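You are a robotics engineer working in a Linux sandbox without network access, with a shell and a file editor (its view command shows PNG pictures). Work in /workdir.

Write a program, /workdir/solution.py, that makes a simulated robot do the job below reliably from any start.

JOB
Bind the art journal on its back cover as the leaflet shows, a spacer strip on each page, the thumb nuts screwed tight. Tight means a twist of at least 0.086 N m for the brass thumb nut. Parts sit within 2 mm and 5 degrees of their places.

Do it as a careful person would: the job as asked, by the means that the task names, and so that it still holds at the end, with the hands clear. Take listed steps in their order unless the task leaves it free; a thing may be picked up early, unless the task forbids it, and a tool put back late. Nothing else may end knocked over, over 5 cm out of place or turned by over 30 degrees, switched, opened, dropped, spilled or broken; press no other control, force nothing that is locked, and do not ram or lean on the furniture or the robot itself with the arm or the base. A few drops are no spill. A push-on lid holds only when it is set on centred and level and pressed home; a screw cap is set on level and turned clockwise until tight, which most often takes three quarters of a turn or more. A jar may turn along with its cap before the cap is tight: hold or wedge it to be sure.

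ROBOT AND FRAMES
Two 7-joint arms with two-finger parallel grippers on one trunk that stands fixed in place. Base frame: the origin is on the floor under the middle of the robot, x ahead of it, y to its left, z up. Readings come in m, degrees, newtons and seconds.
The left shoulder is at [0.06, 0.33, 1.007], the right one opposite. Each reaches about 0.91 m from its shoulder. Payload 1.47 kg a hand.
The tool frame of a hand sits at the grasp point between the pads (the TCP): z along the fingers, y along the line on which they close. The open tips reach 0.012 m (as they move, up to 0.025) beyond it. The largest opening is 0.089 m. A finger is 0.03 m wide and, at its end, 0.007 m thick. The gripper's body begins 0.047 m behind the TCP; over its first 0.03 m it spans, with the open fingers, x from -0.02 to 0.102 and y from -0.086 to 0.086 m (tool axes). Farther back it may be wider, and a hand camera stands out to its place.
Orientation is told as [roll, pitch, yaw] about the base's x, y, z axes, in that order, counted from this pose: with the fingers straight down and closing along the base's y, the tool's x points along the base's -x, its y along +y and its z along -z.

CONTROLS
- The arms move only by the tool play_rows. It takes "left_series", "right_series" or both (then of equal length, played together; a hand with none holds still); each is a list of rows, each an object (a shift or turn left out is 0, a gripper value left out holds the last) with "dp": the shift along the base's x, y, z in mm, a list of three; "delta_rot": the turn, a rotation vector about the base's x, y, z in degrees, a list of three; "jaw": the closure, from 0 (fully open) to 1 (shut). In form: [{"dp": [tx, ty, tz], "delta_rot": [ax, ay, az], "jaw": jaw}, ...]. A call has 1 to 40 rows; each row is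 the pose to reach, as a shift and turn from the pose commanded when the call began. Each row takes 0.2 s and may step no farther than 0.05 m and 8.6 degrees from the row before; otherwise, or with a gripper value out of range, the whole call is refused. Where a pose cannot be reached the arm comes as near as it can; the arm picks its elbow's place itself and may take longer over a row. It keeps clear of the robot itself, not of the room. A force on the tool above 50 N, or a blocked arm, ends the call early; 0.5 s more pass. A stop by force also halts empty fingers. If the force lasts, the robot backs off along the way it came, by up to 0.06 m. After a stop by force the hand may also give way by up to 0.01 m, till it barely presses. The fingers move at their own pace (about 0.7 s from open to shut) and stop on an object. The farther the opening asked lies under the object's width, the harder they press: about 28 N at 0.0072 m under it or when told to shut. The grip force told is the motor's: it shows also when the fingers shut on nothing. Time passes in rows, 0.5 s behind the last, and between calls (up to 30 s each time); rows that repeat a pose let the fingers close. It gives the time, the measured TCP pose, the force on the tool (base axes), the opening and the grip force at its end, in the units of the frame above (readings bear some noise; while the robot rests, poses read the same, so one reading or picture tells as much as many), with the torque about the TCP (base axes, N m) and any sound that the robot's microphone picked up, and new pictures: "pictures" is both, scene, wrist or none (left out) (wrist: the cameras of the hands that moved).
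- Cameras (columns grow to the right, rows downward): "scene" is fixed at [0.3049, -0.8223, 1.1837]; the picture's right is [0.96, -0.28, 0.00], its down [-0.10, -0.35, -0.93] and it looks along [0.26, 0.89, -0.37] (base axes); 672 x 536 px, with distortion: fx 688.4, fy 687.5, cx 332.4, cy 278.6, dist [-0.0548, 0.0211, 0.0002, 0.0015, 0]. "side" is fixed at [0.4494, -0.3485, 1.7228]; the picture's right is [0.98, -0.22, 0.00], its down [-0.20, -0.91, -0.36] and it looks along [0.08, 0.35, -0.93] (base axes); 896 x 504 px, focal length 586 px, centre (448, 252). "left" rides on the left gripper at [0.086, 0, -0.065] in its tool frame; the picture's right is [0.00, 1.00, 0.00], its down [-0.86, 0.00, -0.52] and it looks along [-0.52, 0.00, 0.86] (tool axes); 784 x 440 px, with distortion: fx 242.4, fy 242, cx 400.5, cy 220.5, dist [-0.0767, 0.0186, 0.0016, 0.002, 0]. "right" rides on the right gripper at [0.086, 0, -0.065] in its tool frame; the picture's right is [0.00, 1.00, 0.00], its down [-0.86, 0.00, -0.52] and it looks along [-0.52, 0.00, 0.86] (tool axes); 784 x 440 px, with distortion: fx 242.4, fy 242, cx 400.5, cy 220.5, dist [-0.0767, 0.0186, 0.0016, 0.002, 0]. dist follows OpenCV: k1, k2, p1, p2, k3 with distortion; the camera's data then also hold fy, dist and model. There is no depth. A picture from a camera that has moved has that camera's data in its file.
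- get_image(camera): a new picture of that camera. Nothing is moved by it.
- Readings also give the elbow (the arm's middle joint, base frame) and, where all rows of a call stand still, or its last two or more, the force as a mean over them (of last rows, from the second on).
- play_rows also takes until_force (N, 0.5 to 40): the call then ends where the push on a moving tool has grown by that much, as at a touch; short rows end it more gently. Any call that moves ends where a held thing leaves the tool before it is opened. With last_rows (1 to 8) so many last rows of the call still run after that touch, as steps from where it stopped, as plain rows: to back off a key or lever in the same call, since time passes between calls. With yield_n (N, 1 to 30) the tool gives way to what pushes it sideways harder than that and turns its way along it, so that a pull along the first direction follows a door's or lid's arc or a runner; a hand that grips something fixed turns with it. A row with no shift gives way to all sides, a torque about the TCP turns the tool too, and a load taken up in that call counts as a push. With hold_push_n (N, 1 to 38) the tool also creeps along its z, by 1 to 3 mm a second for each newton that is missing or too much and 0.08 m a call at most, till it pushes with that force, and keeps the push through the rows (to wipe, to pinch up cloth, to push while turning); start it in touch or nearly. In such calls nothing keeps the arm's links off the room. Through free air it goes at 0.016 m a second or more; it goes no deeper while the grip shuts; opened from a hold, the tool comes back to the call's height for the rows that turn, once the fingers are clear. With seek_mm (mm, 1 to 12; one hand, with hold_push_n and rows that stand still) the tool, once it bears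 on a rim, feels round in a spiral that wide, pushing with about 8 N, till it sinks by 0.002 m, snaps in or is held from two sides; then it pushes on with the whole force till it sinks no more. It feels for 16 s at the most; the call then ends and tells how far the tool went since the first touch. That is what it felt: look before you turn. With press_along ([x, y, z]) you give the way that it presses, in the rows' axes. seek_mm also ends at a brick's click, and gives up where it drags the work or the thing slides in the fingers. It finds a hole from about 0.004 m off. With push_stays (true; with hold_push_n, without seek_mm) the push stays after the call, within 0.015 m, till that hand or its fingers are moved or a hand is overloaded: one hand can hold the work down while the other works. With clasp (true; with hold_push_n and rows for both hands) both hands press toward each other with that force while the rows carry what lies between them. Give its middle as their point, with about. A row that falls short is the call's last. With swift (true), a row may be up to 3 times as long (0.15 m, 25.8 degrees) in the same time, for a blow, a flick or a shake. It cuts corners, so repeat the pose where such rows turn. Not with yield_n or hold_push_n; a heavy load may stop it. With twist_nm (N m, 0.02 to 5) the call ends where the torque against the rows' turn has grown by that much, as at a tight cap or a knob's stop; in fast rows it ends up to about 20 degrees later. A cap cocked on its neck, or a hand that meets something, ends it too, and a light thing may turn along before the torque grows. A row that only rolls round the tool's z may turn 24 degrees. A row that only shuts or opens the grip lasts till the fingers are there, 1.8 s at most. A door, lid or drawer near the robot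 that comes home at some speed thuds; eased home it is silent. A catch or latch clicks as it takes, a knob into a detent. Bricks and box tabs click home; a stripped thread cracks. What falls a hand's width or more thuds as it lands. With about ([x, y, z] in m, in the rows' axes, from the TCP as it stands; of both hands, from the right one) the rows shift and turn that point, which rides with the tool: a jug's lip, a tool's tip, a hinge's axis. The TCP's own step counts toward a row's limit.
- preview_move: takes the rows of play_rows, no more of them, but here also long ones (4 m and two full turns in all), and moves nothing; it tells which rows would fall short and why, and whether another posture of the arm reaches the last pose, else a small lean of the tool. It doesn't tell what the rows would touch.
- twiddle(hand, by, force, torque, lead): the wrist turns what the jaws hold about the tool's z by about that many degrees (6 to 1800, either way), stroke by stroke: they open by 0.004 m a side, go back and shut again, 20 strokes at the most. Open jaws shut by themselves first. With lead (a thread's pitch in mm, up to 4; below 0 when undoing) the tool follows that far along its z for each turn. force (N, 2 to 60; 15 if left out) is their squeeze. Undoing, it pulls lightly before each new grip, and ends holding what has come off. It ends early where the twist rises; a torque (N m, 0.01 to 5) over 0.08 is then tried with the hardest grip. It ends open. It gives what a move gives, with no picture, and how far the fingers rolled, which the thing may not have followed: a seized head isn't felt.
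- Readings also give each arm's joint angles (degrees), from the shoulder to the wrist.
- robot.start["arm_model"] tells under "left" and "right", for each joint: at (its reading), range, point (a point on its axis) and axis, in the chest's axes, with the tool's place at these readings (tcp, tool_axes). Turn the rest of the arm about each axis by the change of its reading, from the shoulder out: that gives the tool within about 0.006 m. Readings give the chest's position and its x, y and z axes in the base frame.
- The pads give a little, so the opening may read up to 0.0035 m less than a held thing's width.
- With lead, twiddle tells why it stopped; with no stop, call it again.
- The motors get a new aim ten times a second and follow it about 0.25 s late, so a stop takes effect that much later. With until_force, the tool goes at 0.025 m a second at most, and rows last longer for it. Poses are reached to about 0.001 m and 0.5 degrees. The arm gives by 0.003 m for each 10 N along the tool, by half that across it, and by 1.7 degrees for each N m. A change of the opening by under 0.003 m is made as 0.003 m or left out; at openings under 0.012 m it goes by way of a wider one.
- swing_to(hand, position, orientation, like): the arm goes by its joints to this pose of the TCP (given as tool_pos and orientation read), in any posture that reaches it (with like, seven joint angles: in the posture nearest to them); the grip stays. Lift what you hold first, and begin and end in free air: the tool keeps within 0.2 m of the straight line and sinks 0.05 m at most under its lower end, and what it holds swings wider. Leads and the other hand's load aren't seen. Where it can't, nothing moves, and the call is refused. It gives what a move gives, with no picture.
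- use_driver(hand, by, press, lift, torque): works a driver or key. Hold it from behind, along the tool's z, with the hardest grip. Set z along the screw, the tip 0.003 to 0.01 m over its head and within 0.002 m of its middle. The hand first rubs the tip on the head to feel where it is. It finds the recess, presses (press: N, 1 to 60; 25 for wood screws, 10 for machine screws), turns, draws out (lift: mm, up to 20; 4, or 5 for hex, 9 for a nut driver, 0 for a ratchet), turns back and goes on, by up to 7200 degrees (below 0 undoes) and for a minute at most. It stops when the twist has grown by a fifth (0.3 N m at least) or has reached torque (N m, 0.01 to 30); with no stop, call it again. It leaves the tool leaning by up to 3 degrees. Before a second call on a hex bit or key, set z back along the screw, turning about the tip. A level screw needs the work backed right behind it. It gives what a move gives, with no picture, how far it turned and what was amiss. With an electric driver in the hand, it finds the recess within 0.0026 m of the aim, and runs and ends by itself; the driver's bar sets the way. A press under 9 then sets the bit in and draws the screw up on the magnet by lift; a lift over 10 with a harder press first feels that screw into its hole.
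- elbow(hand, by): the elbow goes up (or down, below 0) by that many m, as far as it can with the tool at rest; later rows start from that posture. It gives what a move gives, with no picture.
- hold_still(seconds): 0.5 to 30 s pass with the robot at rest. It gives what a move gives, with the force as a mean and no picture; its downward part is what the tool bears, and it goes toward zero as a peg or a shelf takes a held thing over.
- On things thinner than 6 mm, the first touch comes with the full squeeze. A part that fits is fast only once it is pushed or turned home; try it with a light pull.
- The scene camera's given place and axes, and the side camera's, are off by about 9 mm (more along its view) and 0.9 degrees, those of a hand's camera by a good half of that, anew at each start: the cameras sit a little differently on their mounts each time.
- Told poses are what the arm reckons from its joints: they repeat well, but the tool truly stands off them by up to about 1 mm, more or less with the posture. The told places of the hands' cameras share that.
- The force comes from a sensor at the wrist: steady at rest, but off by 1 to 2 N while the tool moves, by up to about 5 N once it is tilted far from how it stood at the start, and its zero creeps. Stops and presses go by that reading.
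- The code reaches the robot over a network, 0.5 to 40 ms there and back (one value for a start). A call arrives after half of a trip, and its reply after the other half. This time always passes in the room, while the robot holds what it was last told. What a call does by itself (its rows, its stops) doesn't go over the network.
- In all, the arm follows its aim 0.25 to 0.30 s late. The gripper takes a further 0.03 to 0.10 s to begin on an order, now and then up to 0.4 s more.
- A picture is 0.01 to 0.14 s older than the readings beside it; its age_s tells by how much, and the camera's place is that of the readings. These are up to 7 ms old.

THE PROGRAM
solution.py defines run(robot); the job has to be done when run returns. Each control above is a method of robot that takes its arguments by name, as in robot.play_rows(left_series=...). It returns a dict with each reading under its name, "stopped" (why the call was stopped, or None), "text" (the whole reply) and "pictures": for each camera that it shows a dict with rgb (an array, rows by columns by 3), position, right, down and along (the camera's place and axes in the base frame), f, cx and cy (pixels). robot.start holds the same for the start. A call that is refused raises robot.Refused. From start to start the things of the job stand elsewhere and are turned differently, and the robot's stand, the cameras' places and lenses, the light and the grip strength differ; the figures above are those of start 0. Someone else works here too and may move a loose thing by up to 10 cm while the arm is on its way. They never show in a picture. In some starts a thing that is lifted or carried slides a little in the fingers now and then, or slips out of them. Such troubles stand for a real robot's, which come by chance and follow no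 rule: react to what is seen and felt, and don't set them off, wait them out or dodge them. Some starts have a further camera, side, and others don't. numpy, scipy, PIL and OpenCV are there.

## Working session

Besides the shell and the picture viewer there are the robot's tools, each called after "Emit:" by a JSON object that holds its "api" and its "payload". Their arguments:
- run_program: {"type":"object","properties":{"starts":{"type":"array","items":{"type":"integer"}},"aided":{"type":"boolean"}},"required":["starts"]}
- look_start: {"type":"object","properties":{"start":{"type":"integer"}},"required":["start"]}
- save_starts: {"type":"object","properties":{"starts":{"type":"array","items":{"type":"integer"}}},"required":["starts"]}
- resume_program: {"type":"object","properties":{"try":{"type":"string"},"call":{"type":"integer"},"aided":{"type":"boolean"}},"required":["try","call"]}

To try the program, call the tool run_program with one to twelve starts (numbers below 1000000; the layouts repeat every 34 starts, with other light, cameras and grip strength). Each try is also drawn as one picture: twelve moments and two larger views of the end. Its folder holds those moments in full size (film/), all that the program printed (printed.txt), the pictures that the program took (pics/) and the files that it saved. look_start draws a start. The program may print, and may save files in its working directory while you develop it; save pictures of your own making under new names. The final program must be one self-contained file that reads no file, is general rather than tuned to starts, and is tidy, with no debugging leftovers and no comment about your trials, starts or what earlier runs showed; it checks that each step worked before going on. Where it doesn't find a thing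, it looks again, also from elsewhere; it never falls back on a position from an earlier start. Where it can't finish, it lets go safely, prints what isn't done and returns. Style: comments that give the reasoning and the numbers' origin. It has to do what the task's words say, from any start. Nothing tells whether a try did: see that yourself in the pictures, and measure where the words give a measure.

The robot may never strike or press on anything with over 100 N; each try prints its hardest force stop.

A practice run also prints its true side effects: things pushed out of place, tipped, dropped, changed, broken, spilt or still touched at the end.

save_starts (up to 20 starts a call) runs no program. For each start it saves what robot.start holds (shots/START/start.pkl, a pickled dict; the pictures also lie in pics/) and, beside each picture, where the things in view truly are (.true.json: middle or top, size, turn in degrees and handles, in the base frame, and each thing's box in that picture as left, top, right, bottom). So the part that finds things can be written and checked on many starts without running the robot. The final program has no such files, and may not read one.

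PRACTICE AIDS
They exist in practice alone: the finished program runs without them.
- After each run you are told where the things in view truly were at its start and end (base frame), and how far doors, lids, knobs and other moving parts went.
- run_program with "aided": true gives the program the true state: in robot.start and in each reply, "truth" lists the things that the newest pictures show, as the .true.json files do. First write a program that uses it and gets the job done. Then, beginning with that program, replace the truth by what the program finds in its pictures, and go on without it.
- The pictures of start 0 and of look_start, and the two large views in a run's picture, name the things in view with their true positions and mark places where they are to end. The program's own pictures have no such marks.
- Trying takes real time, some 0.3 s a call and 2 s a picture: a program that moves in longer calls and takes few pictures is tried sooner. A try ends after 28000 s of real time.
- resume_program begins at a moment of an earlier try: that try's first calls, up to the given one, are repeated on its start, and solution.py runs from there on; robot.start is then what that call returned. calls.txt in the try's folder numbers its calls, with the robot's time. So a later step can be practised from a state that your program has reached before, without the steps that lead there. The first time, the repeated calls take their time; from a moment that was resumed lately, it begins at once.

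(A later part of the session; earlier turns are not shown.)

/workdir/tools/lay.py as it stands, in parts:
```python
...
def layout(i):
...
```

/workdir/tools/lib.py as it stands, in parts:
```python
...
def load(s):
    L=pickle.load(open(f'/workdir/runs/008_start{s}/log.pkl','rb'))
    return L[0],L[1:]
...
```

```bash
cd /workdir; cat tools/lib.py tools/lay.py; cat tools/t15.py tools/t14.py; cat solution.py | head -120
```

```text
import pickle,sys,time,glob,os,json
for f in ('head','geometry','kit','gripper','camera','vision','survey','room','plan','job'):
    if os.path.exists(f'/workdir/src/{f}.py'): exec(compile(open(f'/workdir/src/{f}.py').read(),f'/workdir/src/{f}.py','exec'))
np.set_printoptions(suppress=True,linewidth=200,precision=3)
STARTS=[0,5,8,11,17,19,22,23,29,31]
KINDS={'blue page':BLUE,'yellow page':YELLOW,'green page':GREEN,'pink page':PINK,'spacer strip':STRIP,'front cover':FRONT,'back cover':BACK,'cream washer':WASHER,'brass thumb nut':NUT}
def load(s):
    L=pickle.load(open(f'/workdir/runs/008_start{s}/log.pkl','rb'))
    return L[0],L[1:]
def toolpose(st,n):
    T=shift(st[n+'_tool_pos']);T[:3,:3]=Rot.from_euler('xyz',st[n+'_orientation'],degrees=True).as_matrix()@np.diag([-1.,1,-1]);return T
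def mkview(p,mount,st=None,n=None):
    st=st or p['state'];n=n or p['cam'];v=View(p)
    if n in('left','right'):
        if mount is not None: v.remount(mount)
        v.tool=toolpose(st,n);v.hide([apply(v.tool,b) for b in hand_bodies(st[n+'_gripper_width'])])
    v.state=st;v.cam=n;return v
def mounts(): return pickle.load(open('/workdir/view/mounts.pkl','rb'))
def views(s,n=None):
    info,P=load(s);M=mounts()
    return info,[mkview(p,M[s,p['cam']][0]) for p in P if not n or p['cam']==n]
def truth(s):
    th={}
    for f in glob.glob(f'/workdir/shots/{s%34}/pics/*.true.json'):
        for t in json.load(open(f))['things']: th[(t['name'],tuple(t['centre']))]=t
    return list(th.values())
def tpose(t): return shift(*t['centre'][:2],t['foot_top_z'][0])@turn(Z,t['yaw'])
def draw(v,items,scale=2,pad=25,gamma=.7):
    im=cv2.resize((255*(v.rgb[:,:,::-1]/255.)**gamma).astype(np.uint8),None,fx=scale,fy=scale,interpolation=cv2.INTER_CUBIC);allp=[]
    for kind,pose,col in items:
        uv=(v.project(apply(pose,edges_of(kind,pose,v,kind is WASHER)[0]))+.5)*scale-.5;allp.append(uv)
        for q in uv[::1 if not kind.round else 2].round().astype(int):
            if 0<=q[0]<im.shape[1] and 0<=q[1]<im.shape[0]: im[q[1],q[0]]=col;im[q[1],max(q[0]-1,0)]=col
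    if pad is None: return im
    uv=np.vstack(allp);a=np.maximum(uv.min(0)-pad*scale,0).astype(int);b=(uv.max(0)+pad*scale).astype(int)
    return im[a[1]:b[1],a[0]:b[0]]
def sheet(ims,cols,out='/workdir/view/m.png'):
    ims=[i if i.ndim==3 else cv2.cvtColor(i,cv2.COLOR_GRAY2BGR) for i in ims]
    h=max(i.shape[0] for i in ims)+2;w=max(i.shape[1] for i in ims)+2;M=np.zeros(((len(ims)+cols-1)//cols*h,cols*w,3),np.uint8)
    for k,i in enumerate(ims): M[k//cols*h:k//cols*h+i.shape[0],k%cols*w:k%cols*w+i.shape[1]]=i
    cv2.imwrite(out,M)
import json,glob,pickle,sys,numpy as np
def layout(i):
    th={}
    for f in glob.glob(f'shots/{i}/pics/*.true.json'):
        for t in json.load(open(f))['things']:
            th[(t['name'],tuple(t['centre']))]=t
    g=[t for t in th.values() if t['name']=='pink page'][0]
    B=np.array(g['centre'][:2])+[0.022,-0.236]
    nuts=[t for t in th.values() if 'nut' in t['name']]
    return B,nuts,g
if __name__=='__main__':
  for i in range(34):
    B,nuts,g=layout(i)
    s=pickle.load(open(f'shots/{i}/start.pkl','rb'))
    d=lambda p,sy:np.hypot(p[0]-0.06,p[1]-sy)
    print(i,B.round(3),g['yaw'],g['foot_top_z'][0],'L/R to back %.3f %.3f'%(d(B,.33),d(B,-.33)),'posts',[round(min(d(B+[.02,y],.33),d(B+[.02,y],-.33)),3).item() for y in(.045,-.045)],'nuts',[(((np.array(n['centre'][:2])-B)*1000).round().astype(int).tolist(),n['foot_top_z'][0],round(min(d(n['centre'],.33),d(n['centre'],-.33)),2).item()) for n in nuts],round(s['pictures']['left']['f']),s['pictures']['left']['rgb'].shape[:2],round(s['left_joint angles'][6]),round(s['right_joint angles'][6]))
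exec(open('/workdir/tools/lib.py').read())
M=mounts()
for s in STARTS:
    info,V=views(s);B=info['B'];t0=time.time()
    bench=shift(B+[.02,-.03,.03]);spots=np.vstack([M[s,n][1] for n in('left','right')])
    bench[2,3]=find_level(spots,bench)
    sc,p=search(V,BACK,bench@turn(Z,-90),(.1,.1),swing=15,cell=.002)[0]
    bench=p@turn(Z,90);L=find_leaflet(spots,bench);parts=[Part(BACK,p)];T=truth(s);out=[]
    for k in dict.fromkeys(STEPS):
        F=find_parts(V,k,bench,parts)
        for sc,p in F:
            d=min(distance(p,tpose(t)) for t in T if KINDS.get(t['name'])==k)
            if d>.004 or k is NUT or len(F)!=STEPS.count(k): out.append('%s %.2f %.0fmm'%(k.name,sc,d*1000)+(' g%.2f'%mean_seen([v.share(GOLD,apply(p,circle(.005,.01))) for v in V]) if k is NUT else ''))
        parts+=[Part(k,p) for sc,p in F[:STEPS.count(k)]]
    print(s,(bench[:3,3]-B+[0,0,.003])*1000,(L[:3,3]-B).round(3),len(parts),out,round(time.time()-t0))
exec(open('/workdir/tools/lib.py').read())
M=mounts();L=pickle.load(open('runs/006_start0/log.pkl','rb'));B=np.array([.648,-.025]);ims=[]
for i,c,h in((12,(-.03,-.205),(.095,.025)),(13,(-.098,-.07),(.045,.06))):
    v=mkview(L[i],M[0,'right'][0]);r=.00025
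    a,b=np.meshgrid(np.arange(h[0],-h[0],-r),np.arange(h[1],-h[1],-r))
    pts=np.dstack([B[0]+c[0]+a,B[1]+c[1]+b,0*a+.7585])
    im=np.nan_to_num(v.sample(v.colour,v.project(pts)))[:,:,::-1].astype(np.uint8).copy()
    for x in np.arange(-.15,.1,.01):
        u=int((c[0]+h[0]-x)/r);cv2.line(im,(u,0),(u,6),(0,0,255));cv2.putText(im,'%d'%round(x*1000),(u-10,16),0,.3,(0,0,0))
    for y in np.arange(-.3,.1,.01):
        u=int((c[1]+h[1]-y)/r);cv2.line(im,(0,u),(6,u),(0,0,255));cv2.putText(im,'%d'%round(y*1000),(8,u+3),0,.3,(0,0,0))
    ims.append(im)
sheet(ims,2)
def holes_show(V,k,pose):
    out=[]
    for v in V:
        for x in(-.042,.042):
            c=np.array([x,k.spine,k.thick])
            i,o=(v.sample(v.colour,v.project(apply(pose,c+circle(r,0,16)))[None]) for r in(.0015,.0045))
            out.append(np.median(sharpness(i,o)))
    return np.nanmean(out)
from collections import defaultdict
R=defaultdict(list)
for s in STARTS:
    info,V=views(s)
    for t in truth(s):
        k=KINDS.get(t['name'])
        if k in PAGES or k is FRONT:
            vs=[v for v in V if np.linalg.norm(v.origin-t['centre'])<.24];vs=[v for v in vs if v.cam==vs[0].cam]
            p=fit_outline(vs,k,tpose(t),(.003,.003,.003,.3,.3,2)).pose
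            R[k.name].append([holes_show(vs,k,p),holes_show(vs,k,p@turn(Z,180))])
    p=shift(info['B']-[0,0,.003])@turn(Z,-90)
    pts=np.array([(x,.019,z) for x in(-.042,.042) for z in np.arange(.008,.036,.002)])
    R['posts'].append([np.nanmean([v.sample(v.likeness(NUT),v.project(apply(q,pts))[None]) for v in V]) for q in(p,p@turn(Z,180))])
for k,a in R.items(): print(k,np.min(a,0).round(2),np.max(a,0).round(2))
import pickle,time
import numpy as np, cv2
from scipy.spatial.transform import Rotation as Rot
UP = np.array([0.0, 0.0, 1.0])
DOWN_FAR = np.diag([1.0, -1.0, -1.0])    # fingers down, camera on the far side
DOWN_NEAR = np.diag([-1.0, 1.0, -1.0])   # the pose that orientations are told from


def turn(axis, degrees):
    return Rot.from_rotvec(np.multiply(axis, degrees), degrees=True).as_matrix()


def wrap(degrees):
    return (degrees + 180.0) % 360.0 - 180.0


def azimuth(v):
    return np.degrees(np.arctan2(v[1], v[0]))


def hand_axes(bearing, lean=(0.0, 0.0, 0.0)):
    """Tool axes with the camera at this bearing from the TCP, then leaned (rotation vector)."""
    return turn(lean, 1.0) @ turn(UP, bearing) @ DOWN_FAR


def split_axes(axes):
    """The inverse of hand_axes."""
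    normal = np.cross(-UP, axes[:, 2])
    sine = np.linalg.norm(normal)
    lean = normal / max(sine, 1e-9) * np.degrees(np.arctan2(sine, -axes[2, 2]))
    return azimuth((turn(lean, -1.0) @ axes)[:, 0]), lean
def run(robot):
    r=robot.start
    g=[t for t in r['truth'] if t['name']=='pink page'][0]
    B=np.array(g['centre'])+[0.022,-0.236,0]
    LOG=[{'truth':r['truth'],'B':B}]
    cur={}
    for n,s in(('left',1),('right',-1)):
        p=np.array(r[n+'_tool_pos']);R=Rot.from_euler('xyz',r[n+'_orientation'],degrees=True).as_matrix()@DOWN_NEAR
        b,l=split_axes(R);c=s*r[n+'_joint angles'][6]
        cur[n]=[p,c+wrap(b-c),l]
    for dx,dy,dz,b,lean in[(-.07,.16,.17,-120,(0,-12,0)),(-.04,.20,.11,-135,(0,0,0)),(-.06,.15,.11,-90,(0,0,0)),(-.06,.23,.09,-60,(-18,0,0)),(-.06,.20,.11,0,(0,-18,0)),(-.06,.20,.11,90,(0,0,0))]:
        tg={n:[B+[dx,s*dy,dz],s*b,np.array(lean)*[s,1,1]] for n,s in(('left',1),('right',-1))}
        N=int(np.ceil(max(max(np.linalg.norm(tg[n][0]-cur[n][0])/0.04,np.hypot(tg[n][1]-cur[n][1],np.linalg.norm(tg[n][2]-cur[n][2]))/8.2) for n in cur)))
        rows={}
        for n in cur:
            Ra=hand_axes(*cur[n][1:]);rows[n+'_series']=[]
            for i in range(1,N+1):
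                f=i/N;p,bb,l=[a+(c-a)*f for a,c in zip(cur[n],tg[n])]
                rows[n+'_series'].append({'dp':list((p-cur[n][0])*1000),'delta_rot':list(Rot.from_matrix(hand_axes(bb,l)@Ra.T).as_rotvec(degrees=True)),'jaw':0})
        r=robot.play_rows(**rows);cur=tg
        r=robot.hold_still(seconds=0.5)
        for n in cur:
            print(n,r['time'],((r[n+'_tool_pos']-cur[n][0])*1000).round(1),r[n+'_joint angles'])
            p=dict(robot.get_image(camera=n)['pictures'][n]);p['cam']=n;p['state']={k:v for k,v in r.items() if k not in('pictures','text','truth')}
            LOG.append(p)
    pickle.dump(LOG,open('log.pkl','wb'))
```

View /workdir/start0/pics/000_side.png

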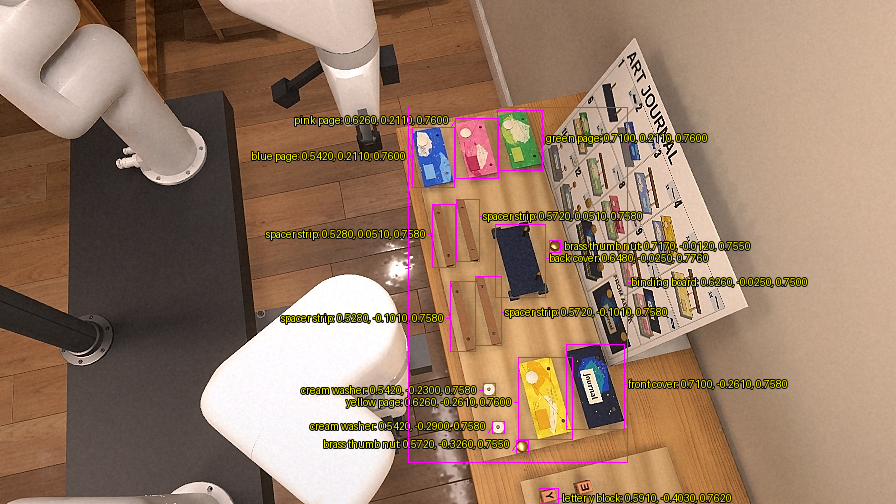

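```bash
cd /workdir; ls runs; ls runs/006_start0 runs/007_start0 | head -40; cat tools/t13.py; cat tools/t12.py; cat tools/reach.py
```

```text
003_start0
004_start0
005_start0
006_start0
007_start0
008_start0
008_start11
008_start17
008_start19
008_start22
008_start23
008_start29
008_start31
008_start5
008_start8
runs/006_start0:
calls.txt
film
film.png
log.pkl
pics
printed.txt
solution.py
x_01_hov0.png
x_02_hov1.png
x_03_hov2.png
x_04_hov3.png
x_05_hov4.png
x_06_hov5.png
x_07_hov6.png
x_08_hov7.png
x_09_hov8.png
x_10_hov9.png
x_11_hov10.png
x_12_s.png
x_13_nut.png
x_14_nuthov.png

runs/007_start0:
calls.txt
film
film.png
log.pkl
pics
printed.txt
solution.py
x_01_on.png
x_02_turned.png
x_03_tw.png
x_04_tw.png
x_05_tw.png
x_06_tw.png
x_07_tw.png
x_08_tw.png
exec(open('/workdir/tools/lib.py').read())
ims=[]
for s in(31,8):
    info,V=views(s);B=info['B']
    a,b=np.meshgrid(np.arange(.42,-.5,-.00125),np.arange(.36,-.2,-.00125))
    pts=np.dstack([B[0]+b,B[1]+a,0*a+.745]);tot=0;W=1e-9;tt=0
    for v in V:
        px=v.project(pts);c=v.sample(v.colour,px);w=~np.isnan(c[...,0])/np.linalg.norm(pts-v.origin,axis=2)**6
        tot=tot+np.nan_to_num(c)*w[...,None];W=W+w
    im=(tot/W[...,None])[:,:,::-1].astype(np.uint8).copy()
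    for x in np.arange(-.2,.36,.05): cv2.putText(im,'-%d'%round(x*1000) if x>=0 else '- m%d'%round(-x*1000),(0,int((.36-x)/.00125)+4),0,.35,(255,255,255))
    for y in np.arange(-.45,.42,.05): cv2.line(im,(int((.42-y)/.00125),0),(int((.42-y)/.00125),8 if abs(y)>.01 else 20),(255,255,255))
    ims.append(im)
    BOARD=BLUE._replace(name='board',tint=((-.09,.085),(-.12,.13),(-1.2,.4)))
    m,_=plan_view(V,[BOARD],shift(B-[-.08,.04,.011])@turn(Z,-90),(.46,.28),.00125);ims.append(((m[0][::-1]+1)*127).astype(np.uint8))
sheet(ims,2)
# wall: floor junction in the scene picture
for s in(31,23):
    st=pickle.load(open(f'shots/{s}/start.pkl','rb'));v=View(st['pictures']['left']);im=v.rgb[:,:,::-1].copy()
    for x in(.8,.9,1.0,1.1,1.2):
        q=v.project(np.array([x,.6,0.]));cv2.putText(im,'-%.1f'%x,(int(q[0]),int(q[1])+4),0,.4,(0,255,255))
    cv2.imwrite(f'view/w{s}.png',im[100:330,400:700])
sheet([cv2.resize(cv2.imread(f'view/w{s}.png'),None,fx=2,fy=2) for s in(31,23)],2,'view/m2.png')
exec(open('/workdir/tools/lib.py').read())
sys.path.insert(0,'tools');from lay import layout
M=mounts()
for s in STARTS:
    info,P=load(s);B=info['B'];bench=shift(B-[0,0,.003])@turn(Z,-90)
    pose,loc=find_leaflet(np.vstack([M[s,n][1] for n in('left','right')]),bench)
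    W=apply(pose,loc)-B
    foot=pose[:3,3]+pose[:3,1]*(.749-pose[2,3])/pose[2,1]-B
    print(s,len(loc),'tilt',round(90-tilt(pose),1),'az',azimuth(pose[:3,2]).round(1),'foot',foot.round(3),'y',np.sort(W[:,1])[[0,2,-3,-1]].round(3),'z',W[:,2].max().round(3))
R=[];ims=[]
for s in range(34):
    st=pickle.load(open(f'shots/{s}/start.pkl','rb'));B=layout(s)[0]
    V={n:mkview(p,None,st,n) for n,p in st['pictures'].items()}
    t=time.time();o=[]
    for names in (('left','right','scene'),('left','right','scene','side')):
        p,sc,ps=find_bench([V[n] for n in names]);o+=[*((p[:3,3]-[*B,.757])*1000),azimuth(p[:3,0])+90,sc,ps]
    R.append(o)
    a,b=np.meshgrid(np.arange(.21,-.21,-.0024),np.arange(.30,0,-.0024))
    pts=np.dstack([B[0]+.099+b*np.sin(np.radians(25)),B[1]+a,.749+b*np.cos(np.radians(25))])
    v=V['side'] if s%2 else V['scene'];v=V['scene']
    ims.append(np.nan_to_num(v.sample(v.colour,v.project(pts)))[:,:,::-1].astype(np.uint8))
R=np.array(R);print(time.time()-t);print(R.min(0).round(2));print(R.max(0).round(2));print(R.std(0).round(2))
sheet(ims,7)
import numpy as np
from scipy.spatial.transform import Rotation as Rot
exec(open('src/motion.py').read())
def stretch(tcp,axes,s):
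    sh=np.array([.06,.33*s,1.007]);z=axes[:,2]
    v=sh-(tcp-.247*z);h=v@z;rho=np.linalg.norm(v-h*z)
    return np.hypot(rho-.076,h)
def pose(c,bearing,roll,pitch,off,ext=.022):
    # roll about closing axis (+ = top toward +y), pitch (+ = top toward robot)
    R=turn([0,-1,0],pitch)@turn([-1,0,0],roll)@hand_axes(bearing)
    return np.array(c)+[0,off,0]-R[:,2]*ext,R
if __name__=='__main__':
  for name,c,s in [('green23',(.81,.111,.757),1),('green11',(.81,.261,.757),1),('cover23',(.81,-.361,.757),-1),('cover11',(.81,-.211,.757),-1),('green5',(.76,.111,.757),1),('cover24',(.76,-.161,.757),-1),('place23L',(.748,-.125,.805),1),('place5L',(.698,-.125,.805),1),('place7L',(.648,-.125,.805),1),('place11L',(.748,.025,.805),1)]:
    print(name)
    for roll in(0,10,20,30):
        sg=np.sign(.33*s-c[1])
        print('  roll',roll,[round(.6487-stretch(*pose(c,-90*s,sg*roll,p,sg*min(.04,abs(.33*s-c[1]))),s),3).item() for p in(0,3,6,8,10,12)])
```

```bash
cd /workdir; cat tools/base.py; for f in runs/006_start0/*.py runs/007_start0/*.py; do echo $f; tail -60 $f; done 2>/dev/null | cut -c1-260 | head -160
```

```text
import pickle, time
import numpy as np, cv2
from scipy.spatial.transform import Rotation as Rot
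R0=np.diag([-1.,1.,-1.])
def ori(yaw,roll=0,pitch=0): return Rot.from_euler('zxy',[yaw,roll,pitch],degrees=True).as_matrix()@R0
def ext(w): return np.interp(w,[0,.0179,.0358,.0547,.0707,.089],[.0245,.0254,.0247,.0222,.0187,.0124])
LOG=[]
class Arm:
    def __init__(s,robot,name,st):
        s.robot=robot;s.name=name;s.st=st;s.cp=s.pos;s.cR=s.R
    @property
    def pos(s): return np.array(s.st['r'][s.name+'_tool_pos'])
    @property
    def R(s): return Rot.from_euler('xyz',s.st['r'][s.name+'_orientation'],degrees=True).as_matrix()@R0
    def get(s,k): return s.st['r'][s.name+'_'+k]
    def show(s,tag=''):
        r=s.st['r']
        print(tag,s.name[0],r['time'],s.get('tool_pos'),'err',((s.pos-s.cp)*1000).round(1),Rot.from_matrix(s.R@s.cR.T).as_rotvec(degrees=True).round(1),'F',s.get('wrist_force'),s.get('wrist_torque'),'w',s.get('gripper_width'),s.get('gripper_force'),(r['stopped'] or '')[:90],[l for l in r['text'].split('\n') if not l.startswith(('left_','right_','time','chest','stopped','left joints','right joints'))] or '')
    def go(s,p=None,R=None,jaw=None,step=0.04,hold=0,tag=None,**kw):
        dp=np.zeros(3) if p is None else np.array(p)-s.cp
        rv=np.zeros(3) if R is None else Rot.from_matrix(R@s.cR.T).as_rotvec(degrees=True)
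        n=int(max(1,np.ceil(np.linalg.norm(dp)/step),np.ceil(np.linalg.norm(rv)/8)))
        rows=[]
        for i in list(range(1,n+1))+[n]*hold:
            row={'dp':list(dp*1000*i/n),'delta_rot':list(rv*i/n)}
            if jaw is not None: row['jaw']=jaw
            rows.append(row)
        r=s.robot.play_rows(**{s.name+'_series':rows},**kw)
        s.st['r']=r
        f=1
        if r['stopped']:
            if np.linalg.norm(dp)>1e-4: f=(s.pos-s.cp)@dp/(dp@dp)
            elif np.linalg.norm(rv)>1e-3: f=Rot.from_matrix(s.R@s.cR.T).as_rotvec(degrees=True)@rv/(rv@rv)
        s.cp=s.cp+f*dp;s.cR=Rot.from_rotvec(rv*f,degrees=True).as_matrix()@s.cR
        if tag is not None or r['stopped']: s.show(tag or '')
        return r
    def rest(s,t=0.5,tag=None):
        s.st['r']=s.robot.hold_still(seconds=t)
        if tag is not None: s.show(tag)
    def snap(s,tag,cam=None):
        cam=cam or s.name
        s.rest()
        r=s.robot.get_image(camera=cam)
        p=dict(r['pictures'][cam]);p['tag']=tag;p['cam']=cam;p['state']={k:v for k,v in s.st['r'].items() if k not in('pictures','text')}
        p['truth']=r.get('truth')
        LOG.append(p)
        cv2.imwrite(f'x_{len(LOG):02d}_{tag}.png',p['rgb'][:,:,::-1])
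        pickle.dump(LOG,open('log.pkl','wb'))
        return r
def near(r,p,rad=0.05):
    for t in r.get('truth') or []:
        if np.hypot(*(np.array(t['centre'][:2])-p[:2]))<rad and 'board' not in t['name']: print('      T',t['name'],t['centre'],t['yaw'],t['tilt'],t['foot_top_z'])
runs/006_start0/solution.py
        if r['stopped']:
            if np.linalg.norm(dp)>1e-4: f=(s.pos-s.cp)@dp/(dp@dp)
            elif np.linalg.norm(rv)>1e-3: f=Rot.from_matrix(s.R@s.cR.T).as_rotvec(degrees=True)@rv/(rv@rv)
        s.cp=s.cp+f*dp;s.cR=Rot.from_rotvec(rv*f,degrees=True).as_matrix()@s.cR
        if tag is not None or r['stopped']: s.show(tag or '')
        return r
    def rest(s,t=0.5,tag=None):
        s.st['r']=s.robot.hold_still(seconds=t)
        if tag is not None: s.show(tag)
    def snap(s,tag,cam=None):
        cam=cam or s.name
        s.rest()
        r=s.robot.get_image(camera=cam)
        p=dict(r['pictures'][cam]);p['tag']=tag;p['cam']=cam;p['state']={k:v for k,v in s.st['r'].items() if k not in('pictures','text')}
        p['truth']=r.get('truth')
        LOG.append(p)
        cv2.imwrite(f'x_{len(LOG):02d}_{tag}.png',p['rgb'][:,:,::-1])
        pickle.dump(LOG,open('log.pkl','wb'))
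        return r
def near(r,p,rad=0.05):
    for t in r.get('truth') or []:
        if np.hypot(*(np.array(t['centre'][:2])-p[:2]))<rad and 'board' not in t['name']: print('      T',t['name'],t['centre'],t['yaw'],t['tilt'],t['foot_top_z'])
def run(robot):
    st={'r':robot.start}
    L=Arm(robot,'left',st);R=Arm(robot,'right',st)
    B=np.array([0.648,-0.025,0.76]);B0=B.copy()
    L.go([0.55,0.25,0.9],ori(90));R.go([0.55,-0.25,0.9],ori(-90))
    seq=[(L,-106,236,55,0.5),(L,-76,76,15,19),(R,-22,-236,55,.5),(R,-76,-76,15,19),(L,62,236,55,.5),(L,-120,76,15,19),(L,-22,236,55,.5),(R,-120,-76,15,19),(R,62,-236,58,0),(R,-106,-205,19,19),(R,-106,-265,19,19)]
    for k,(A,dx,dy,w,ox) in enumerate(seq):
        w/=1000;p=B0+[dx/1000,dy/1000,0]
        print('=====',k)
        zt=0.7555+ext(w)
        A.go([p[0],p[1],0.83],jaw=1-(w+0.014)/0.089)
        A.rest();A.cp=A.pos
        A.go([p[0],p[1],zt],step=0.015)
        A.go(jaw=1,hold=4,tag='grip')
        A.go([p[0],p[1],0.835],step=0.015)
        q=B+[ox/1000,{9:0.042,10:-0.042}.get(k,0),0]
        A.go([q[0],q[1],0.835])
        A.go([q[0],q[1],zt+0.042],step=0.01)
        r=A.snap(f'hov{k}')
        for t in r['truth']:
            if t['name']=='back cover': B[:2]=t['centre'][:2];print(B)
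        q=B+[ox/1000,{9:0.042,10:-0.042}.get(k,0),0]
        seat=zt+0.003*(min(k,9)+1)
        A.go([q[0],q[1],zt+0.041])
        A.go([q[0],q[1],seat+0.001],step=0.002,until_force=4,tag='ins')
        print('   above seat',round((A.pos[2]-seat)*1000,1))
        A.go(jaw=1-(w+0.012)/0.089,hold=3)
        A.go([q[0],q[1],0.84],step=0.02)
        if k+1==len(seq) or seq[k+1][0] is not A: A.go([0.6,0.2 if A is L else -0.25,0.85])
    r=R.snap('s','scene');near(r,B,0.06)
    A=R
    p=np.array([0.5724,-0.326,0.749])
    A.go([p[0],p[1],0.83],jaw=0.6);A.snap('nut')
    A.go([p[0],p[1],0.751+ext(0.018)],step=0.015)
    A.go(jaw=1,hold=4,tag='grip')
    A.go([p[0],p[1],0.84],step=0.015)
    q=B+[0.019,-0.042,0]
    A.go([q[0],q[1],0.84]);A.go([q[0],q[1],0.827],step=0.01);r=A.snap('nuthov');near(r,q,0.01)
runs/007_start0/solution.py
    def __init__(s,robot,name,st):
        s.robot=robot;s.name=name;s.st=st;s.cp=s.pos;s.cR=s.R
    @property
    def pos(s): return np.array(s.st['r'][s.name+'_tool_pos'])
    @property
    def R(s): return Rot.from_euler('xyz',s.st['r'][s.name+'_orientation'],degrees=True).as_matrix()@R0
    def get(s,k): return s.st['r'][s.name+'_'+k]
    def show(s,tag=''):
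        r=s.st['r']
        print(tag,s.name[0],r['time'],s.get('tool_pos'),'err',((s.pos-s.cp)*1000).round(1),Rot.from_matrix(s.R@s.cR.T).as_rotvec(degrees=True).round(1),'F',s.get('wrist_force'),s.get('wrist_torque'),'w',s.get('gripper_width'),s.get('gripper_force'),(r['stopped
    def go(s,p=None,R=None,jaw=None,step=0.04,hold=0,tag=None,**kw):
        dp=np.zeros(3) if p is None else np.array(p)-s.cp
        rv=np.zeros(3) if R is None else Rot.from_matrix(R@s.cR.T).as_rotvec(degrees=True)
        n=int(max(1,np.ceil(np.linalg.norm(dp)/step),np.ceil(np.linalg.norm(rv)/8)))
        rows=[]
        for i in list(range(1,n+1))+[n]*hold:
            row={'dp':list(dp*1000*i/n),'delta_rot':list(rv*i/n)}
            if jaw is not None: row['jaw']=jaw
            rows.append(row)
        r=s.robot.play_rows(**{s.name+'_series':rows},**kw)
        s.st['r']=r
        f=1
        if r['stopped']:
            if np.linalg.norm(dp)>1e-4: f=(s.pos-s.cp)@dp/(dp@dp)
            elif np.linalg.norm(rv)>1e-3: f=Rot.from_matrix(s.R@s.cR.T).as_rotvec(degrees=True)@rv/(rv@rv)
        s.cp=s.cp+f*dp;s.cR=Rot.from_rotvec(rv*f,degrees=True).as_matrix()@s.cR
        if tag is not None or r['stopped']: s.show(tag or '')
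        return r
    def rest(s,t=0.5,tag=None):
        s.st['r']=s.robot.hold_still(seconds=t)
        if tag is not None: s.show(tag)
    def snap(s,tag,cam=None):
        cam=cam or s.name
        s.rest()
        r=s.robot.get_image(camera=cam)
        p=dict(r['pictures'][cam]);p['tag']=tag;p['cam']=cam;p['state']={k:v for k,v in s.st['r'].items() if k not in('pictures','text')}
        p['truth']=r.get('truth')
        LOG.append(p)
        cv2.imwrite(f'x_{len(LOG):02d}_{tag}.png',p['rgb'][:,:,::-1])
        pickle.dump(LOG,open('log.pkl','wb'))
        return r
def near(r,p,rad=0.05):
    for t in r.get('truth') or []:
        if np.hypot(*(np.array(t['centre'][:2])-p[:2]))<rad and 'board' not in t['name']: print('      T',t['name'],t['centre'],t['yaw'],t['tilt'],t['foot_top_z'])
def run(robot):
    st={'r':robot.hold_still(seconds=0.5)}
    A=Arm(robot,'right',st)
    q=np.array([0.667,-0.067])
    def T(tag):
        r=A.snap(tag);near(r,q,0.005)
    A.go([q[0],q[1],0.812],step=0.002,until_force=4,tag='down');T('on')
    for i in range(3):
        A.go(R=Rot.from_euler('z',-40,degrees=True).as_matrix()@A.cR,hold_push_n=3,tag='turn');A.cp=A.pos
    T('turned')
    for i in range(3):
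        r=robot.twiddle(hand='right',by=360,force=15,torque=0.12,lead=0.8);st['r']=r;A.cp=A.pos;A.cR=A.R;A.show('tw');print([k for k in r if not k.startswith(('left','right'))])
        T('tw')
    for i in range(3):
        r=robot.twiddle(hand='right',by=1080,force=15,torque=0.12,lead=0.8);st['r']=r;A.cp=A.pos;A.cR=A.R;A.show('tw');print(r['stopped'])
        T('tw')
```

```bash
cd /workdir; cut -c1-250 runs/006_start0/printed.txt | grep -v '^ *T ' | head -70; cut -c1-330 runs/007_start0/printed.txt | head -50
```

```text
===== 0
grip l 11.3 [0.5422, 0.2111, 0.7774] err [ 0.2  0.1 -0.2] [0. 0. 0.] F [0.1, -0.2, 0.0] [0.02, 0.01, 0.0] w 0.0547 27.3  
[ 0.648 -0.025  0.76 ]
ins l 22.5 [0.6483, -0.0253, 0.7823] err [-0.2 -0.3  0.7] [ 0.   0.  -0.1] F [-0.5, 0.1, 2.3] [0.04, 0.02, 0.0] w 0.0547 27.9  
   above seat 1.7
===== 1
grip l 31.9 [0.572, 0.0506, 0.7806] err [-0.  -0.4 -0.2] [0. 0. 0.] F [-0.1, 0.0, -0.1] [0.0, -0.01, 0.01] w 0.0147 27.8  
[ 0.648 -0.025  0.76 ]
ins l 42.5 [0.6665, -0.0245, 0.7876] err [-0.5  0.5 -0.2] [0. 0. 0.] F [0.1, 0.0, 0.4] [-0.01, 0.01, 0.01] w 0.0147 27.5  
   above seat 0.8
===== 2
grip r 52.2 [0.6259, -0.2611, 0.7773] err [-0.1 -0.1 -0.3] [ 0.2 -0.1  0.1] F [-0.3, -0.4, -0.1] [0.05, -0.05, 0.0] w 0.0547 27.8  
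[ 0.648 -0.025  0.76 ]
ins r 60.4 [0.6491, -0.025, 0.8059] err [0.6 0.  0. ] [ 0.2 -0.3  0.1] F [-0.5, -0.1, 0.2] [0.0, -0.02, 0.0] w 0.0547 28.0 stopped in row 10 (right hand): the force on the tool changed by as much as was asked; the 
   above seat 19.3
===== 3
grip r 68.5 [0.5727, -0.1012, 0.781] err [ 0.7 -0.2  0.2] [ 0.1 -0.1 -0. ] F [-0.4, -0.1, -0.1] [0.02, -0.07, 0.0] w 0.0147 27.7  
[ 0.648 -0.025  0.76 ]
ins r 77.6 [0.6677, -0.0247, 0.7939] err [0.7 0.3 0.1] [ 0.1 -0.1 -0. ] F [-0.2, 0.1, -0.2] [-0.01, -0.04, 0.0] w 0.0147 27.8  
   above seat 1.1
===== 4
grip l 88.7 [0.7104, 0.2112, 0.778] err [0.4 0.2 0.4] [ 0.2  0.1 -0.1] F [0.0, -0.2, 0.3] [0.02, 0.01, 0.0] w 0.0547 27.6  
[ 0.648 -0.025  0.76 ]
ins l 98.1 [0.6485, -0.0248, 0.7938] err [0.  0.2 0.2] [ 0.2  0.2 -0.1] F [0.1, -0.2, 0.0] [0.02, 0.01, 0.01] w 0.0547 27.7  
   above seat 1.2
===== 5
grip l 106.4 [0.528, 0.0512, 0.7808] err [0.  0.2 0. ] [ 0.2  0.2 -0.1] F [0.1, 0.0, 0.4] [-0.02, 0.02, 0.0] w 0.0147 28.1  
[ 0.648 -0.025  0.76 ]
ins l 114.3 [0.6677, -0.0251, 0.8107] err [ 0.7 -0.1  0. ] [ 0.2  0.2 -0.1] F [-0.4, 0.1, 1.1] [-0.01, 0.02, 0.0] w 0.0147 28.1 stopped in row 10 (left hand): the force on the tool changed by as much as was asked; the  
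   above seat 11.9
===== 6
grip l 124.4 [0.6263, 0.2115, 0.7776] err [ 0.3  0.5 -0. ] [ 0.1  0.1 -0.1] F [0.1, 0.0, 0.3] [-0.01, 0.02, 0.01] w 0.055 27.4  
[ 0.648 -0.025  0.76 ]
ins l 132.6 [0.6493, -0.025, 0.8092] err [0.8 0.  0. ] [ 0.1  0.1 -0.2] F [-0.4, 0.5, 0.6] [-0.07, 0.01, -0.01] w 0.055 27.6 stopped in row 9 (left hand): the force on the tool changed by as much as was asked; the c 
   above seat 10.6
===== 7
grip r 143.4 [0.5279, -0.1008, 0.7803] err [-0.1  0.2 -0.5] [ 0.  -0.1 -0. ] F [-0.3, 0.1, 0.0] [-0.01, -0.06, 0.01] w 0.0154 28.0  
[ 0.648 -0.025  0.76 ]
ins r 152.1 [0.6665, -0.0253, 0.8102] err [-0.5 -0.3  0. ] [ 0.  -0.1 -0. ] F [-0.8, -0.3, 0.9] [0.0, -0.08, 0.0] w 0.0154 27.9 stopped in row 9 (right hand): the force on the tool changed by as much as was asked; the  
   above seat 5.4
===== 8
grip r 160.8 [0.7099, -0.2614, 0.7775] err [-0.1 -0.4  0.5] [-0.1 -0.   0.1] F [-0.6, -0.1, -0.1] [0.01, -0.08, 0.01] w 0.0579 27.7  
[ 0.648 -0.025  0.76 ]
ins r 168.9 [0.6483, -0.025, 0.8043] err [ 0.3  0.  -0.7] [ 0.1 -0.1  0.1] F [-0.2, 0.0, -0.5] [-0.01, -0.03, 0.0] w 0.0579 27.8  
   above seat 0.3
===== 9
grip r 177.9 [0.5421, -0.2302, 0.781] err [ 0.1 -0.2  0.1] [ 0.1 -0.1  0.1] F [-0.3, 0.0, -0.2] [0.0, -0.05, 0.0] w 0.0189 27.9  
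[ 0.648 -0.025  0.76 ]
ins r 186.0 [0.667, 0.017, 0.812] err [0.  0.  0.1] [ 0.1 -0.1  0.1] F [0.1, -0.1, -0.6] [0.01, 0.0, 0.0] w 0.0189 27.9  
   above seat 1.1
===== 10
grip r 196.6 [0.5425, -0.2906, 0.7804] err [ 0.5 -0.6 -0.5] [ 0.1 -0.1  0.1] F [-0.4, 0.0, 0.1] [0.0, -0.07, 0.0] w 0.0189 28.0  
[ 0.648 -0.025  0.76 ]
ins r 205.1 [0.6668, -0.0683, 0.8111] err [-0.2 -1.3 -0.8] [ 0.1 -0.1  0.1] F [-0.4, 0.0, -0.3] [-0.01, -0.07, 0.01] w 0.0189 28.2  
   above seat 0.2
grip r 215.8 [0.5722, -0.3268, 0.7758] err [-0.2 -0.8 -0.6] [-0.   0.   0.1] F [-0.3, 0.0, -0.2] [0.0, -0.04, 0.0] w 0.0173 27.9  
down r 224.2 [0.6668, -0.0678, 0.8192] err [-0.2 -0.3 -0. ] [ 0.  -0.1  0. ] F [-0.5, -0.3, 0.0] [0.02, -0.13, 0.0] w 0.0173 27.8 stopped in row 7 (right hand): the force on the tool changed by as much as was asked; the  
      T cream washer [0.667, -0.067, 0.786] -89.0 0 [0.784, 0.787]
      T brass thumb nut [0.667, -0.067, 0.798] 106.0 0 [0.792, 0.804]
turn r 227.0 [0.6667, -0.0675, 0.8189] err [-0.3  0.  -0.3] [0.1 0.1 0. ] F [-2.0, -0.1, 3.0] [0.0, -0.07, 0.02] w 0.0173 28.1  
turn r 228.6 [0.6663, -0.0665, 0.8185] err [-0.4  1.  -0.4] [ 0.  -0.1  0. ] F [-1.9, 1.5, 2.5] [0.07, 0.08, 0.02] w 0.0173 27.9  
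turn r 230.3 [0.6664, -0.0665, 0.8184] err [ 0.1  0.  -0.1] [ 0.  -0.1 -0.1] F [-0.6, 1.9, 3.5] [0.09, 0.01, 0.01] w 0.0173 28.0  
      T cream washer [0.668, -0.068, 0.786] -89.0 1 [0.784, 0.787]
      T brass thumb nut [0.668, -0.068, 0.798] -15.0 1 [0.792, 0.804]
tw r 258.0 [0.6673, -0.0672, 0.8182] err [0. 0. 0.] [0. 0. 0.] F [-0.3, 0.3, -0.1] [-0.05, -0.06, 0.0] w 0.0275 0.0  ['fingers rolled: 360.0', 'strokes: 4']
['stopped', 'text', 'time', 'chest position', 'chest axes', 'fingers rolled', 'strokes', 'truth', 'pictures']
      T cream washer [0.668, -0.068, 0.786] -89.0 0 [0.784, 0.787]
      T brass thumb nut [0.667, -0.067, 0.797] -15.0 0 [0.791, 0.803]
tw r 286.2 [0.6675, -0.0669, 0.8179] err [0. 0. 0.] [0. 0. 0.] F [-0.2, 0.0, -0.3] [0.0, -0.03, 0.01] w 0.0275 0.0  ['fingers rolled: 360.0', 'strokes: 4']
['stopped', 'text', 'time', 'chest position', 'chest axes', 'fingers rolled', 'strokes', 'truth', 'pictures']
      T cream washer [0.668, -0.068, 0.786] -90.0 0 [0.784, 0.787]
      T brass thumb nut [0.667, -0.067, 0.797] -15.0 0 [0.791, 0.803]
tw r 314.2 [0.6674, -0.0662, 0.8177] err [0. 0. 0.] [0. 0. 0.] F [-0.4, 0.3, -0.1] [-0.03, -0.06, 0.0] w 0.0275 0.1  ['fingers rolled: 360.0', 'strokes: 4']
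['stopped', 'text', 'time', 'chest position', 'chest axes', 'fingers rolled', 'strokes', 'truth', 'pictures']
      T cream washer [0.667, -0.067, 0.786] -90.0 0 [0.785, 0.788]
      T brass thumb nut [0.667, -0.067, 0.796] -15.0 0 [0.79, 0.802]
tw r 380.8 [0.6667, -0.0654, 0.8161] err [0. 0. 0.] [0. 0. 0.] F [0.0, -0.1, 0.2] [0.02, 0.0, 0.01] w 0.0275 0.1 the twist at the wrist rose to the torque asked for ['fingers rolled: 945.0', 'strokes: 8']
the twist at the wrist rose to the torque asked for
      T cream washer [0.667, -0.067, 0.786] -89.0 0 [0.785, 0.788]
      T brass thumb nut [0.667, -0.067, 0.794] 100.0 0 [0.788, 0.8]
tw r 392.6 [0.6668, -0.0654, 0.8161] err [0. 0. 0.] [0. 0. 0.] F [-0.3, 0.0, 0.2] [-0.01, -0.06, 0.0] w 0.0275 0.0 the twist at the wrist rose to the torque asked for ['fingers rolled: 2.0', 'strokes: 2']
the twist at the wrist rose to the torque asked for
      T cream washer [0.667, -0.067, 0.786] -89.0 0 [0.785, 0.788]
      T brass thumb nut [0.667, -0.067, 0.794] 95.0 0 [0.788, 0.8]
tw r 404.9 [0.6674, -0.0656, 0.8162] err [0. 0. 0.] [0. 0. 0.] F [-0.3, -0.3, 0.1] [0.06, -0.04, 0.01] w 0.0275 0.2 the twist at the wrist rose to the torque asked for ['fingers rolled: 1.0', 'strokes: 2']
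the twist at the wrist rose to the torque asked for
      T cream washer [0.667, -0.067, 0.786] -89.0 0 [0.785, 0.788]
      T brass thumb nut [0.667, -0.067, 0.794] 90.0 0 [0.788, 0.8]
```

```bash
cd /workdir; python3 - <<'E'
import cv2,numpy as np
ims=[cv2.imread(f'runs/006_start0/x_{n}.png') for n in('01_hov0','02_hov1','10_hov9','14_nuthov')]
ims=[cv2.resize(i[60:400,170:630],None,fx=1.2,fy=1.2) for i in ims]
cv2.imwrite('view/m.png',np.vstack([np.hstack(ims[:2]),np.hstack(ims[2:])]))
E
```

```text
(no output)
```

View /workdir/view/m.png

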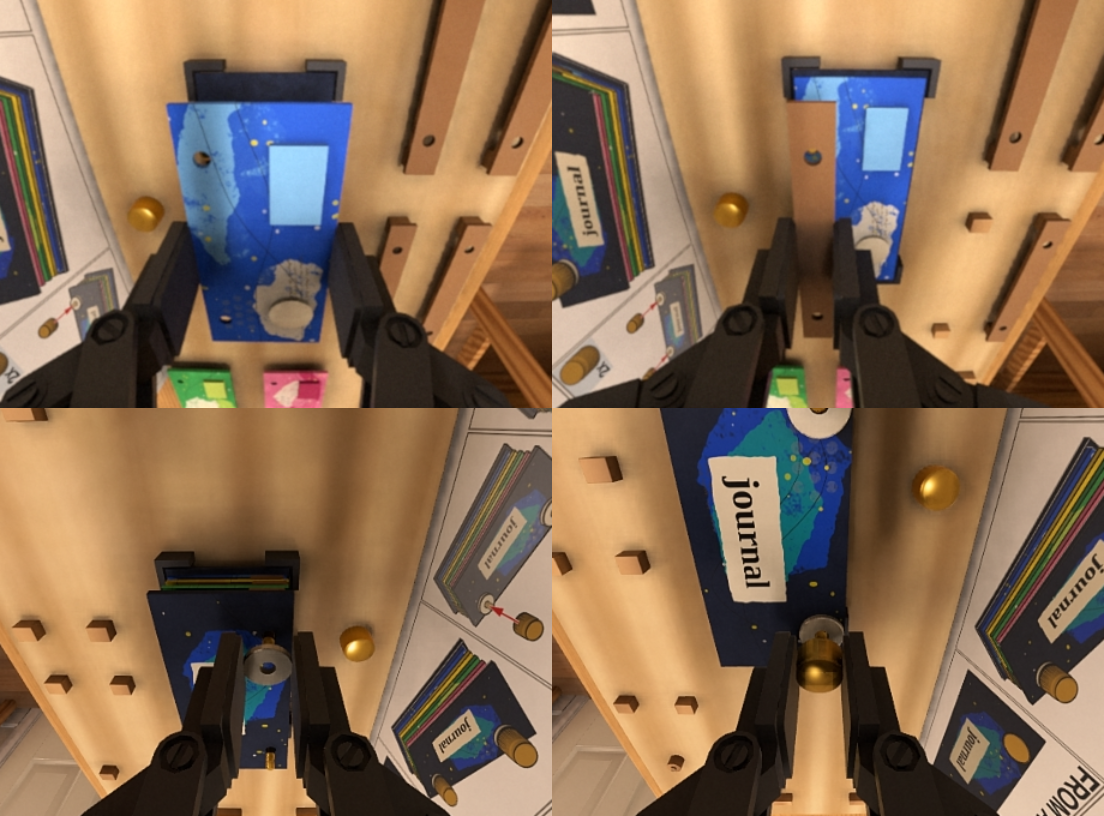

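```bash
cd /workdir; ls runs/006_start0/pics | head -12 | tr '\n' ' '; head -12 runs/006_start0/calls.txt | cut -c1-150; python3 - <<'E'
import sys;sys.path.insert(0,'tools')
from lay import *
for i in range(34):
    B,nuts,g=layout(i)
    print(i,(B*1000).round().astype(int).tolist(),[(*((np.array(n['centre'][:2])-B)*1000).round().astype(int).tolist(),'T' if n['foot_top_z'][0]<.745 else 'b') for n in nuts],end=' | ' if i%2==0 else '\n')
E
python3 -c "
import pickle;s=pickle.load(open('/workdir/shots/0/start.pkl','rb'));print(s.keys());print(s['arm_model']['left'])"
```

```text
000_left.json 000_left.png 000_right.json 000_right.png 000_scene.json 000_scene.png 000_side.json 000_side.png 014_left.json 014_left.png 030_left.json 030_left.png 1 3.0 s play_rows
2 5.9 s play_rows
3 7.0 s play_rows
4 8.1 s hold_still
5 9.4 s play_rows
6 11.3 s play_rows
7 12.7 s play_rows
8 14.6 s play_rows
9 15.6 s play_rows
10 16.6 s hold_still
11 16.6 s get_image
12 17.4 s play_rows
0 [648, -25] [(69, 13, 'b'), (-76, -301, 'b')] | 1 [648, 25] [(54, 51, 'b'), (60, -53, 'b')]
2 [648, 25] [(38, 114, 'b'), (151, -277, 'T')] | 3 [648, 25] [(59, 30, 'b'), (50, -114, 'b')]
4 [648, 25] [(54, -30, 'b'), (50, 95, 'b')] | 5 [698, -125] [(-151, -29, 'T'), (71, -22, 'b')]
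6 [648, -75] [(58, -68, 'b'), (50, -115, 'b')] | 7 [648, -125] [(35, 131, 'b'), (-6, -88, 'b')]
8 [698, 25] [(-153, -116, 'T'), (-108, -306, 'b')] | 9 [698, -75] [(67, -72, 'b'), (-24, 110, 'b')]
10 [698, -25] [(10, 91, 'b'), (-8, 123, 'b')] | 11 [748, 25] [(-121, -172, 'b'), (-44, 121, 'b')]
12 [698, -25] [(-34, 102, 'b'), (34, 107, 'b')] | 13 [648, -25] [(-43, 88, 'b'), (28, -104, 'b')]
14 [648, 75] [(56, 40, 'b'), (26, 106, 'b')] | 15 [648, 25] [(72, 22, 'b'), (60, -136, 'b')]
16 [698, 25] [(36, -94, 'b'), (-113, -335, 'T')] | 17 [698, -75] [(-26, -88, 'b'), (140, -275, 'T')]
18 [698, -75] [(-28, 88, 'b'), (-123, -333, 'T')] | 19 [698, -75] [(58, 70, 'b'), (66, 17, 'b')]
20 [698, 25] [(62, -23, 'b'), (32, 102, 'b')] | 21 [648, -25] [(20, 94, 'b'), (73, 41, 'b')]
22 [648, 75] [(-37, 109, 'b'), (75, -85, 'b')] | 23 [748, -125] [(-4, -124, 'b'), (-42, 142, 'b')]
24 [698, 75] [(6, 149, 'b'), (-123, -158, 'b')] | 25 [698, 25] [(53, -2, 'b'), (-98, -307, 'b')]
26 [648, -75] [(63, -106, 'b'), (-125, -340, 'T')] | 27 [648, 75] [(59, -143, 'b'), (54, -34, 'b')]
28 [648, 25] [(72, 11, 'b'), (148, -286, 'T')] | 29 [698, -25] [(131, 284, 'T'), (64, 6, 'b')]
30 [648, -75] [(-41, -96, 'b'), (-34, 106, 'b')] | 31 [648, -125] [(180, 268, 'T'), (32, -125, 'b')]
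32 [648, 25] [(69, 75, 'b'), (45, -130, 'b')] | 33 [698, -25] [(22, -151, 'b'), (-152, -158, 'T')]
dict_keys(['stopped', 'text', 'time', 'left_tool_pos', 'left_orientation', 'left_wrist_force', 'left_wrist_torque', 'left_gripper_width', 'left_gripper_force', 'left_joint angles', 'left_elbow', 'right_tool_pos', 'right_orientation', 'right_wrist_force', 'right_wrist_torque', 'right_gripper_width', 'right_gripper_force', 'right_joint angles', 'right_elbow', 'chest position', 'chest axes', 'pictures', 'arm_model'])
{'at': [39.84, -11.39, -13.15, 121.48, -2.75, 69.62, -152.09], 'range': [[-175.0, 175.0], [-116.0, 118.0], [-175.0, 175.0], [-3.0, 181.0], [-175.0, 175.0], [-95.0, 178.0], [-175.0, 175.0]], 'point': [[0.06, 0.33, 0.0], [0.06, 0.33, 0.0], [0.0156, 0.3671, 0.2872], [0.0617, 0.3441, 0.2973], [0.371, 0.1846, 0.2507], [0.371, 0.1846, 0.2507], [0.4382, 0.149, 0.1538]], 'axis': [[0.0, 0.0, -1.0], [0.6407, 0.7678, 0.0], [0.1517, -0.1265, -0.9803], [0.4526, 0.8906, -0.0449], [-0.8286, 0.4387, 0.3479], [0.468, 0.8838, 0.0001], [-0.0004, 0.0001, 1.0]], 'slides': [False, False, False, False, False, False, False], 'tcp': [0.4383, 0.149, 0.004], 'tool_axes': [[-1.0, -0.0001, -0.0004], [-0.0001, 1.0, -0.0001], [0.0004, -0.0001, -1.0]]}
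```

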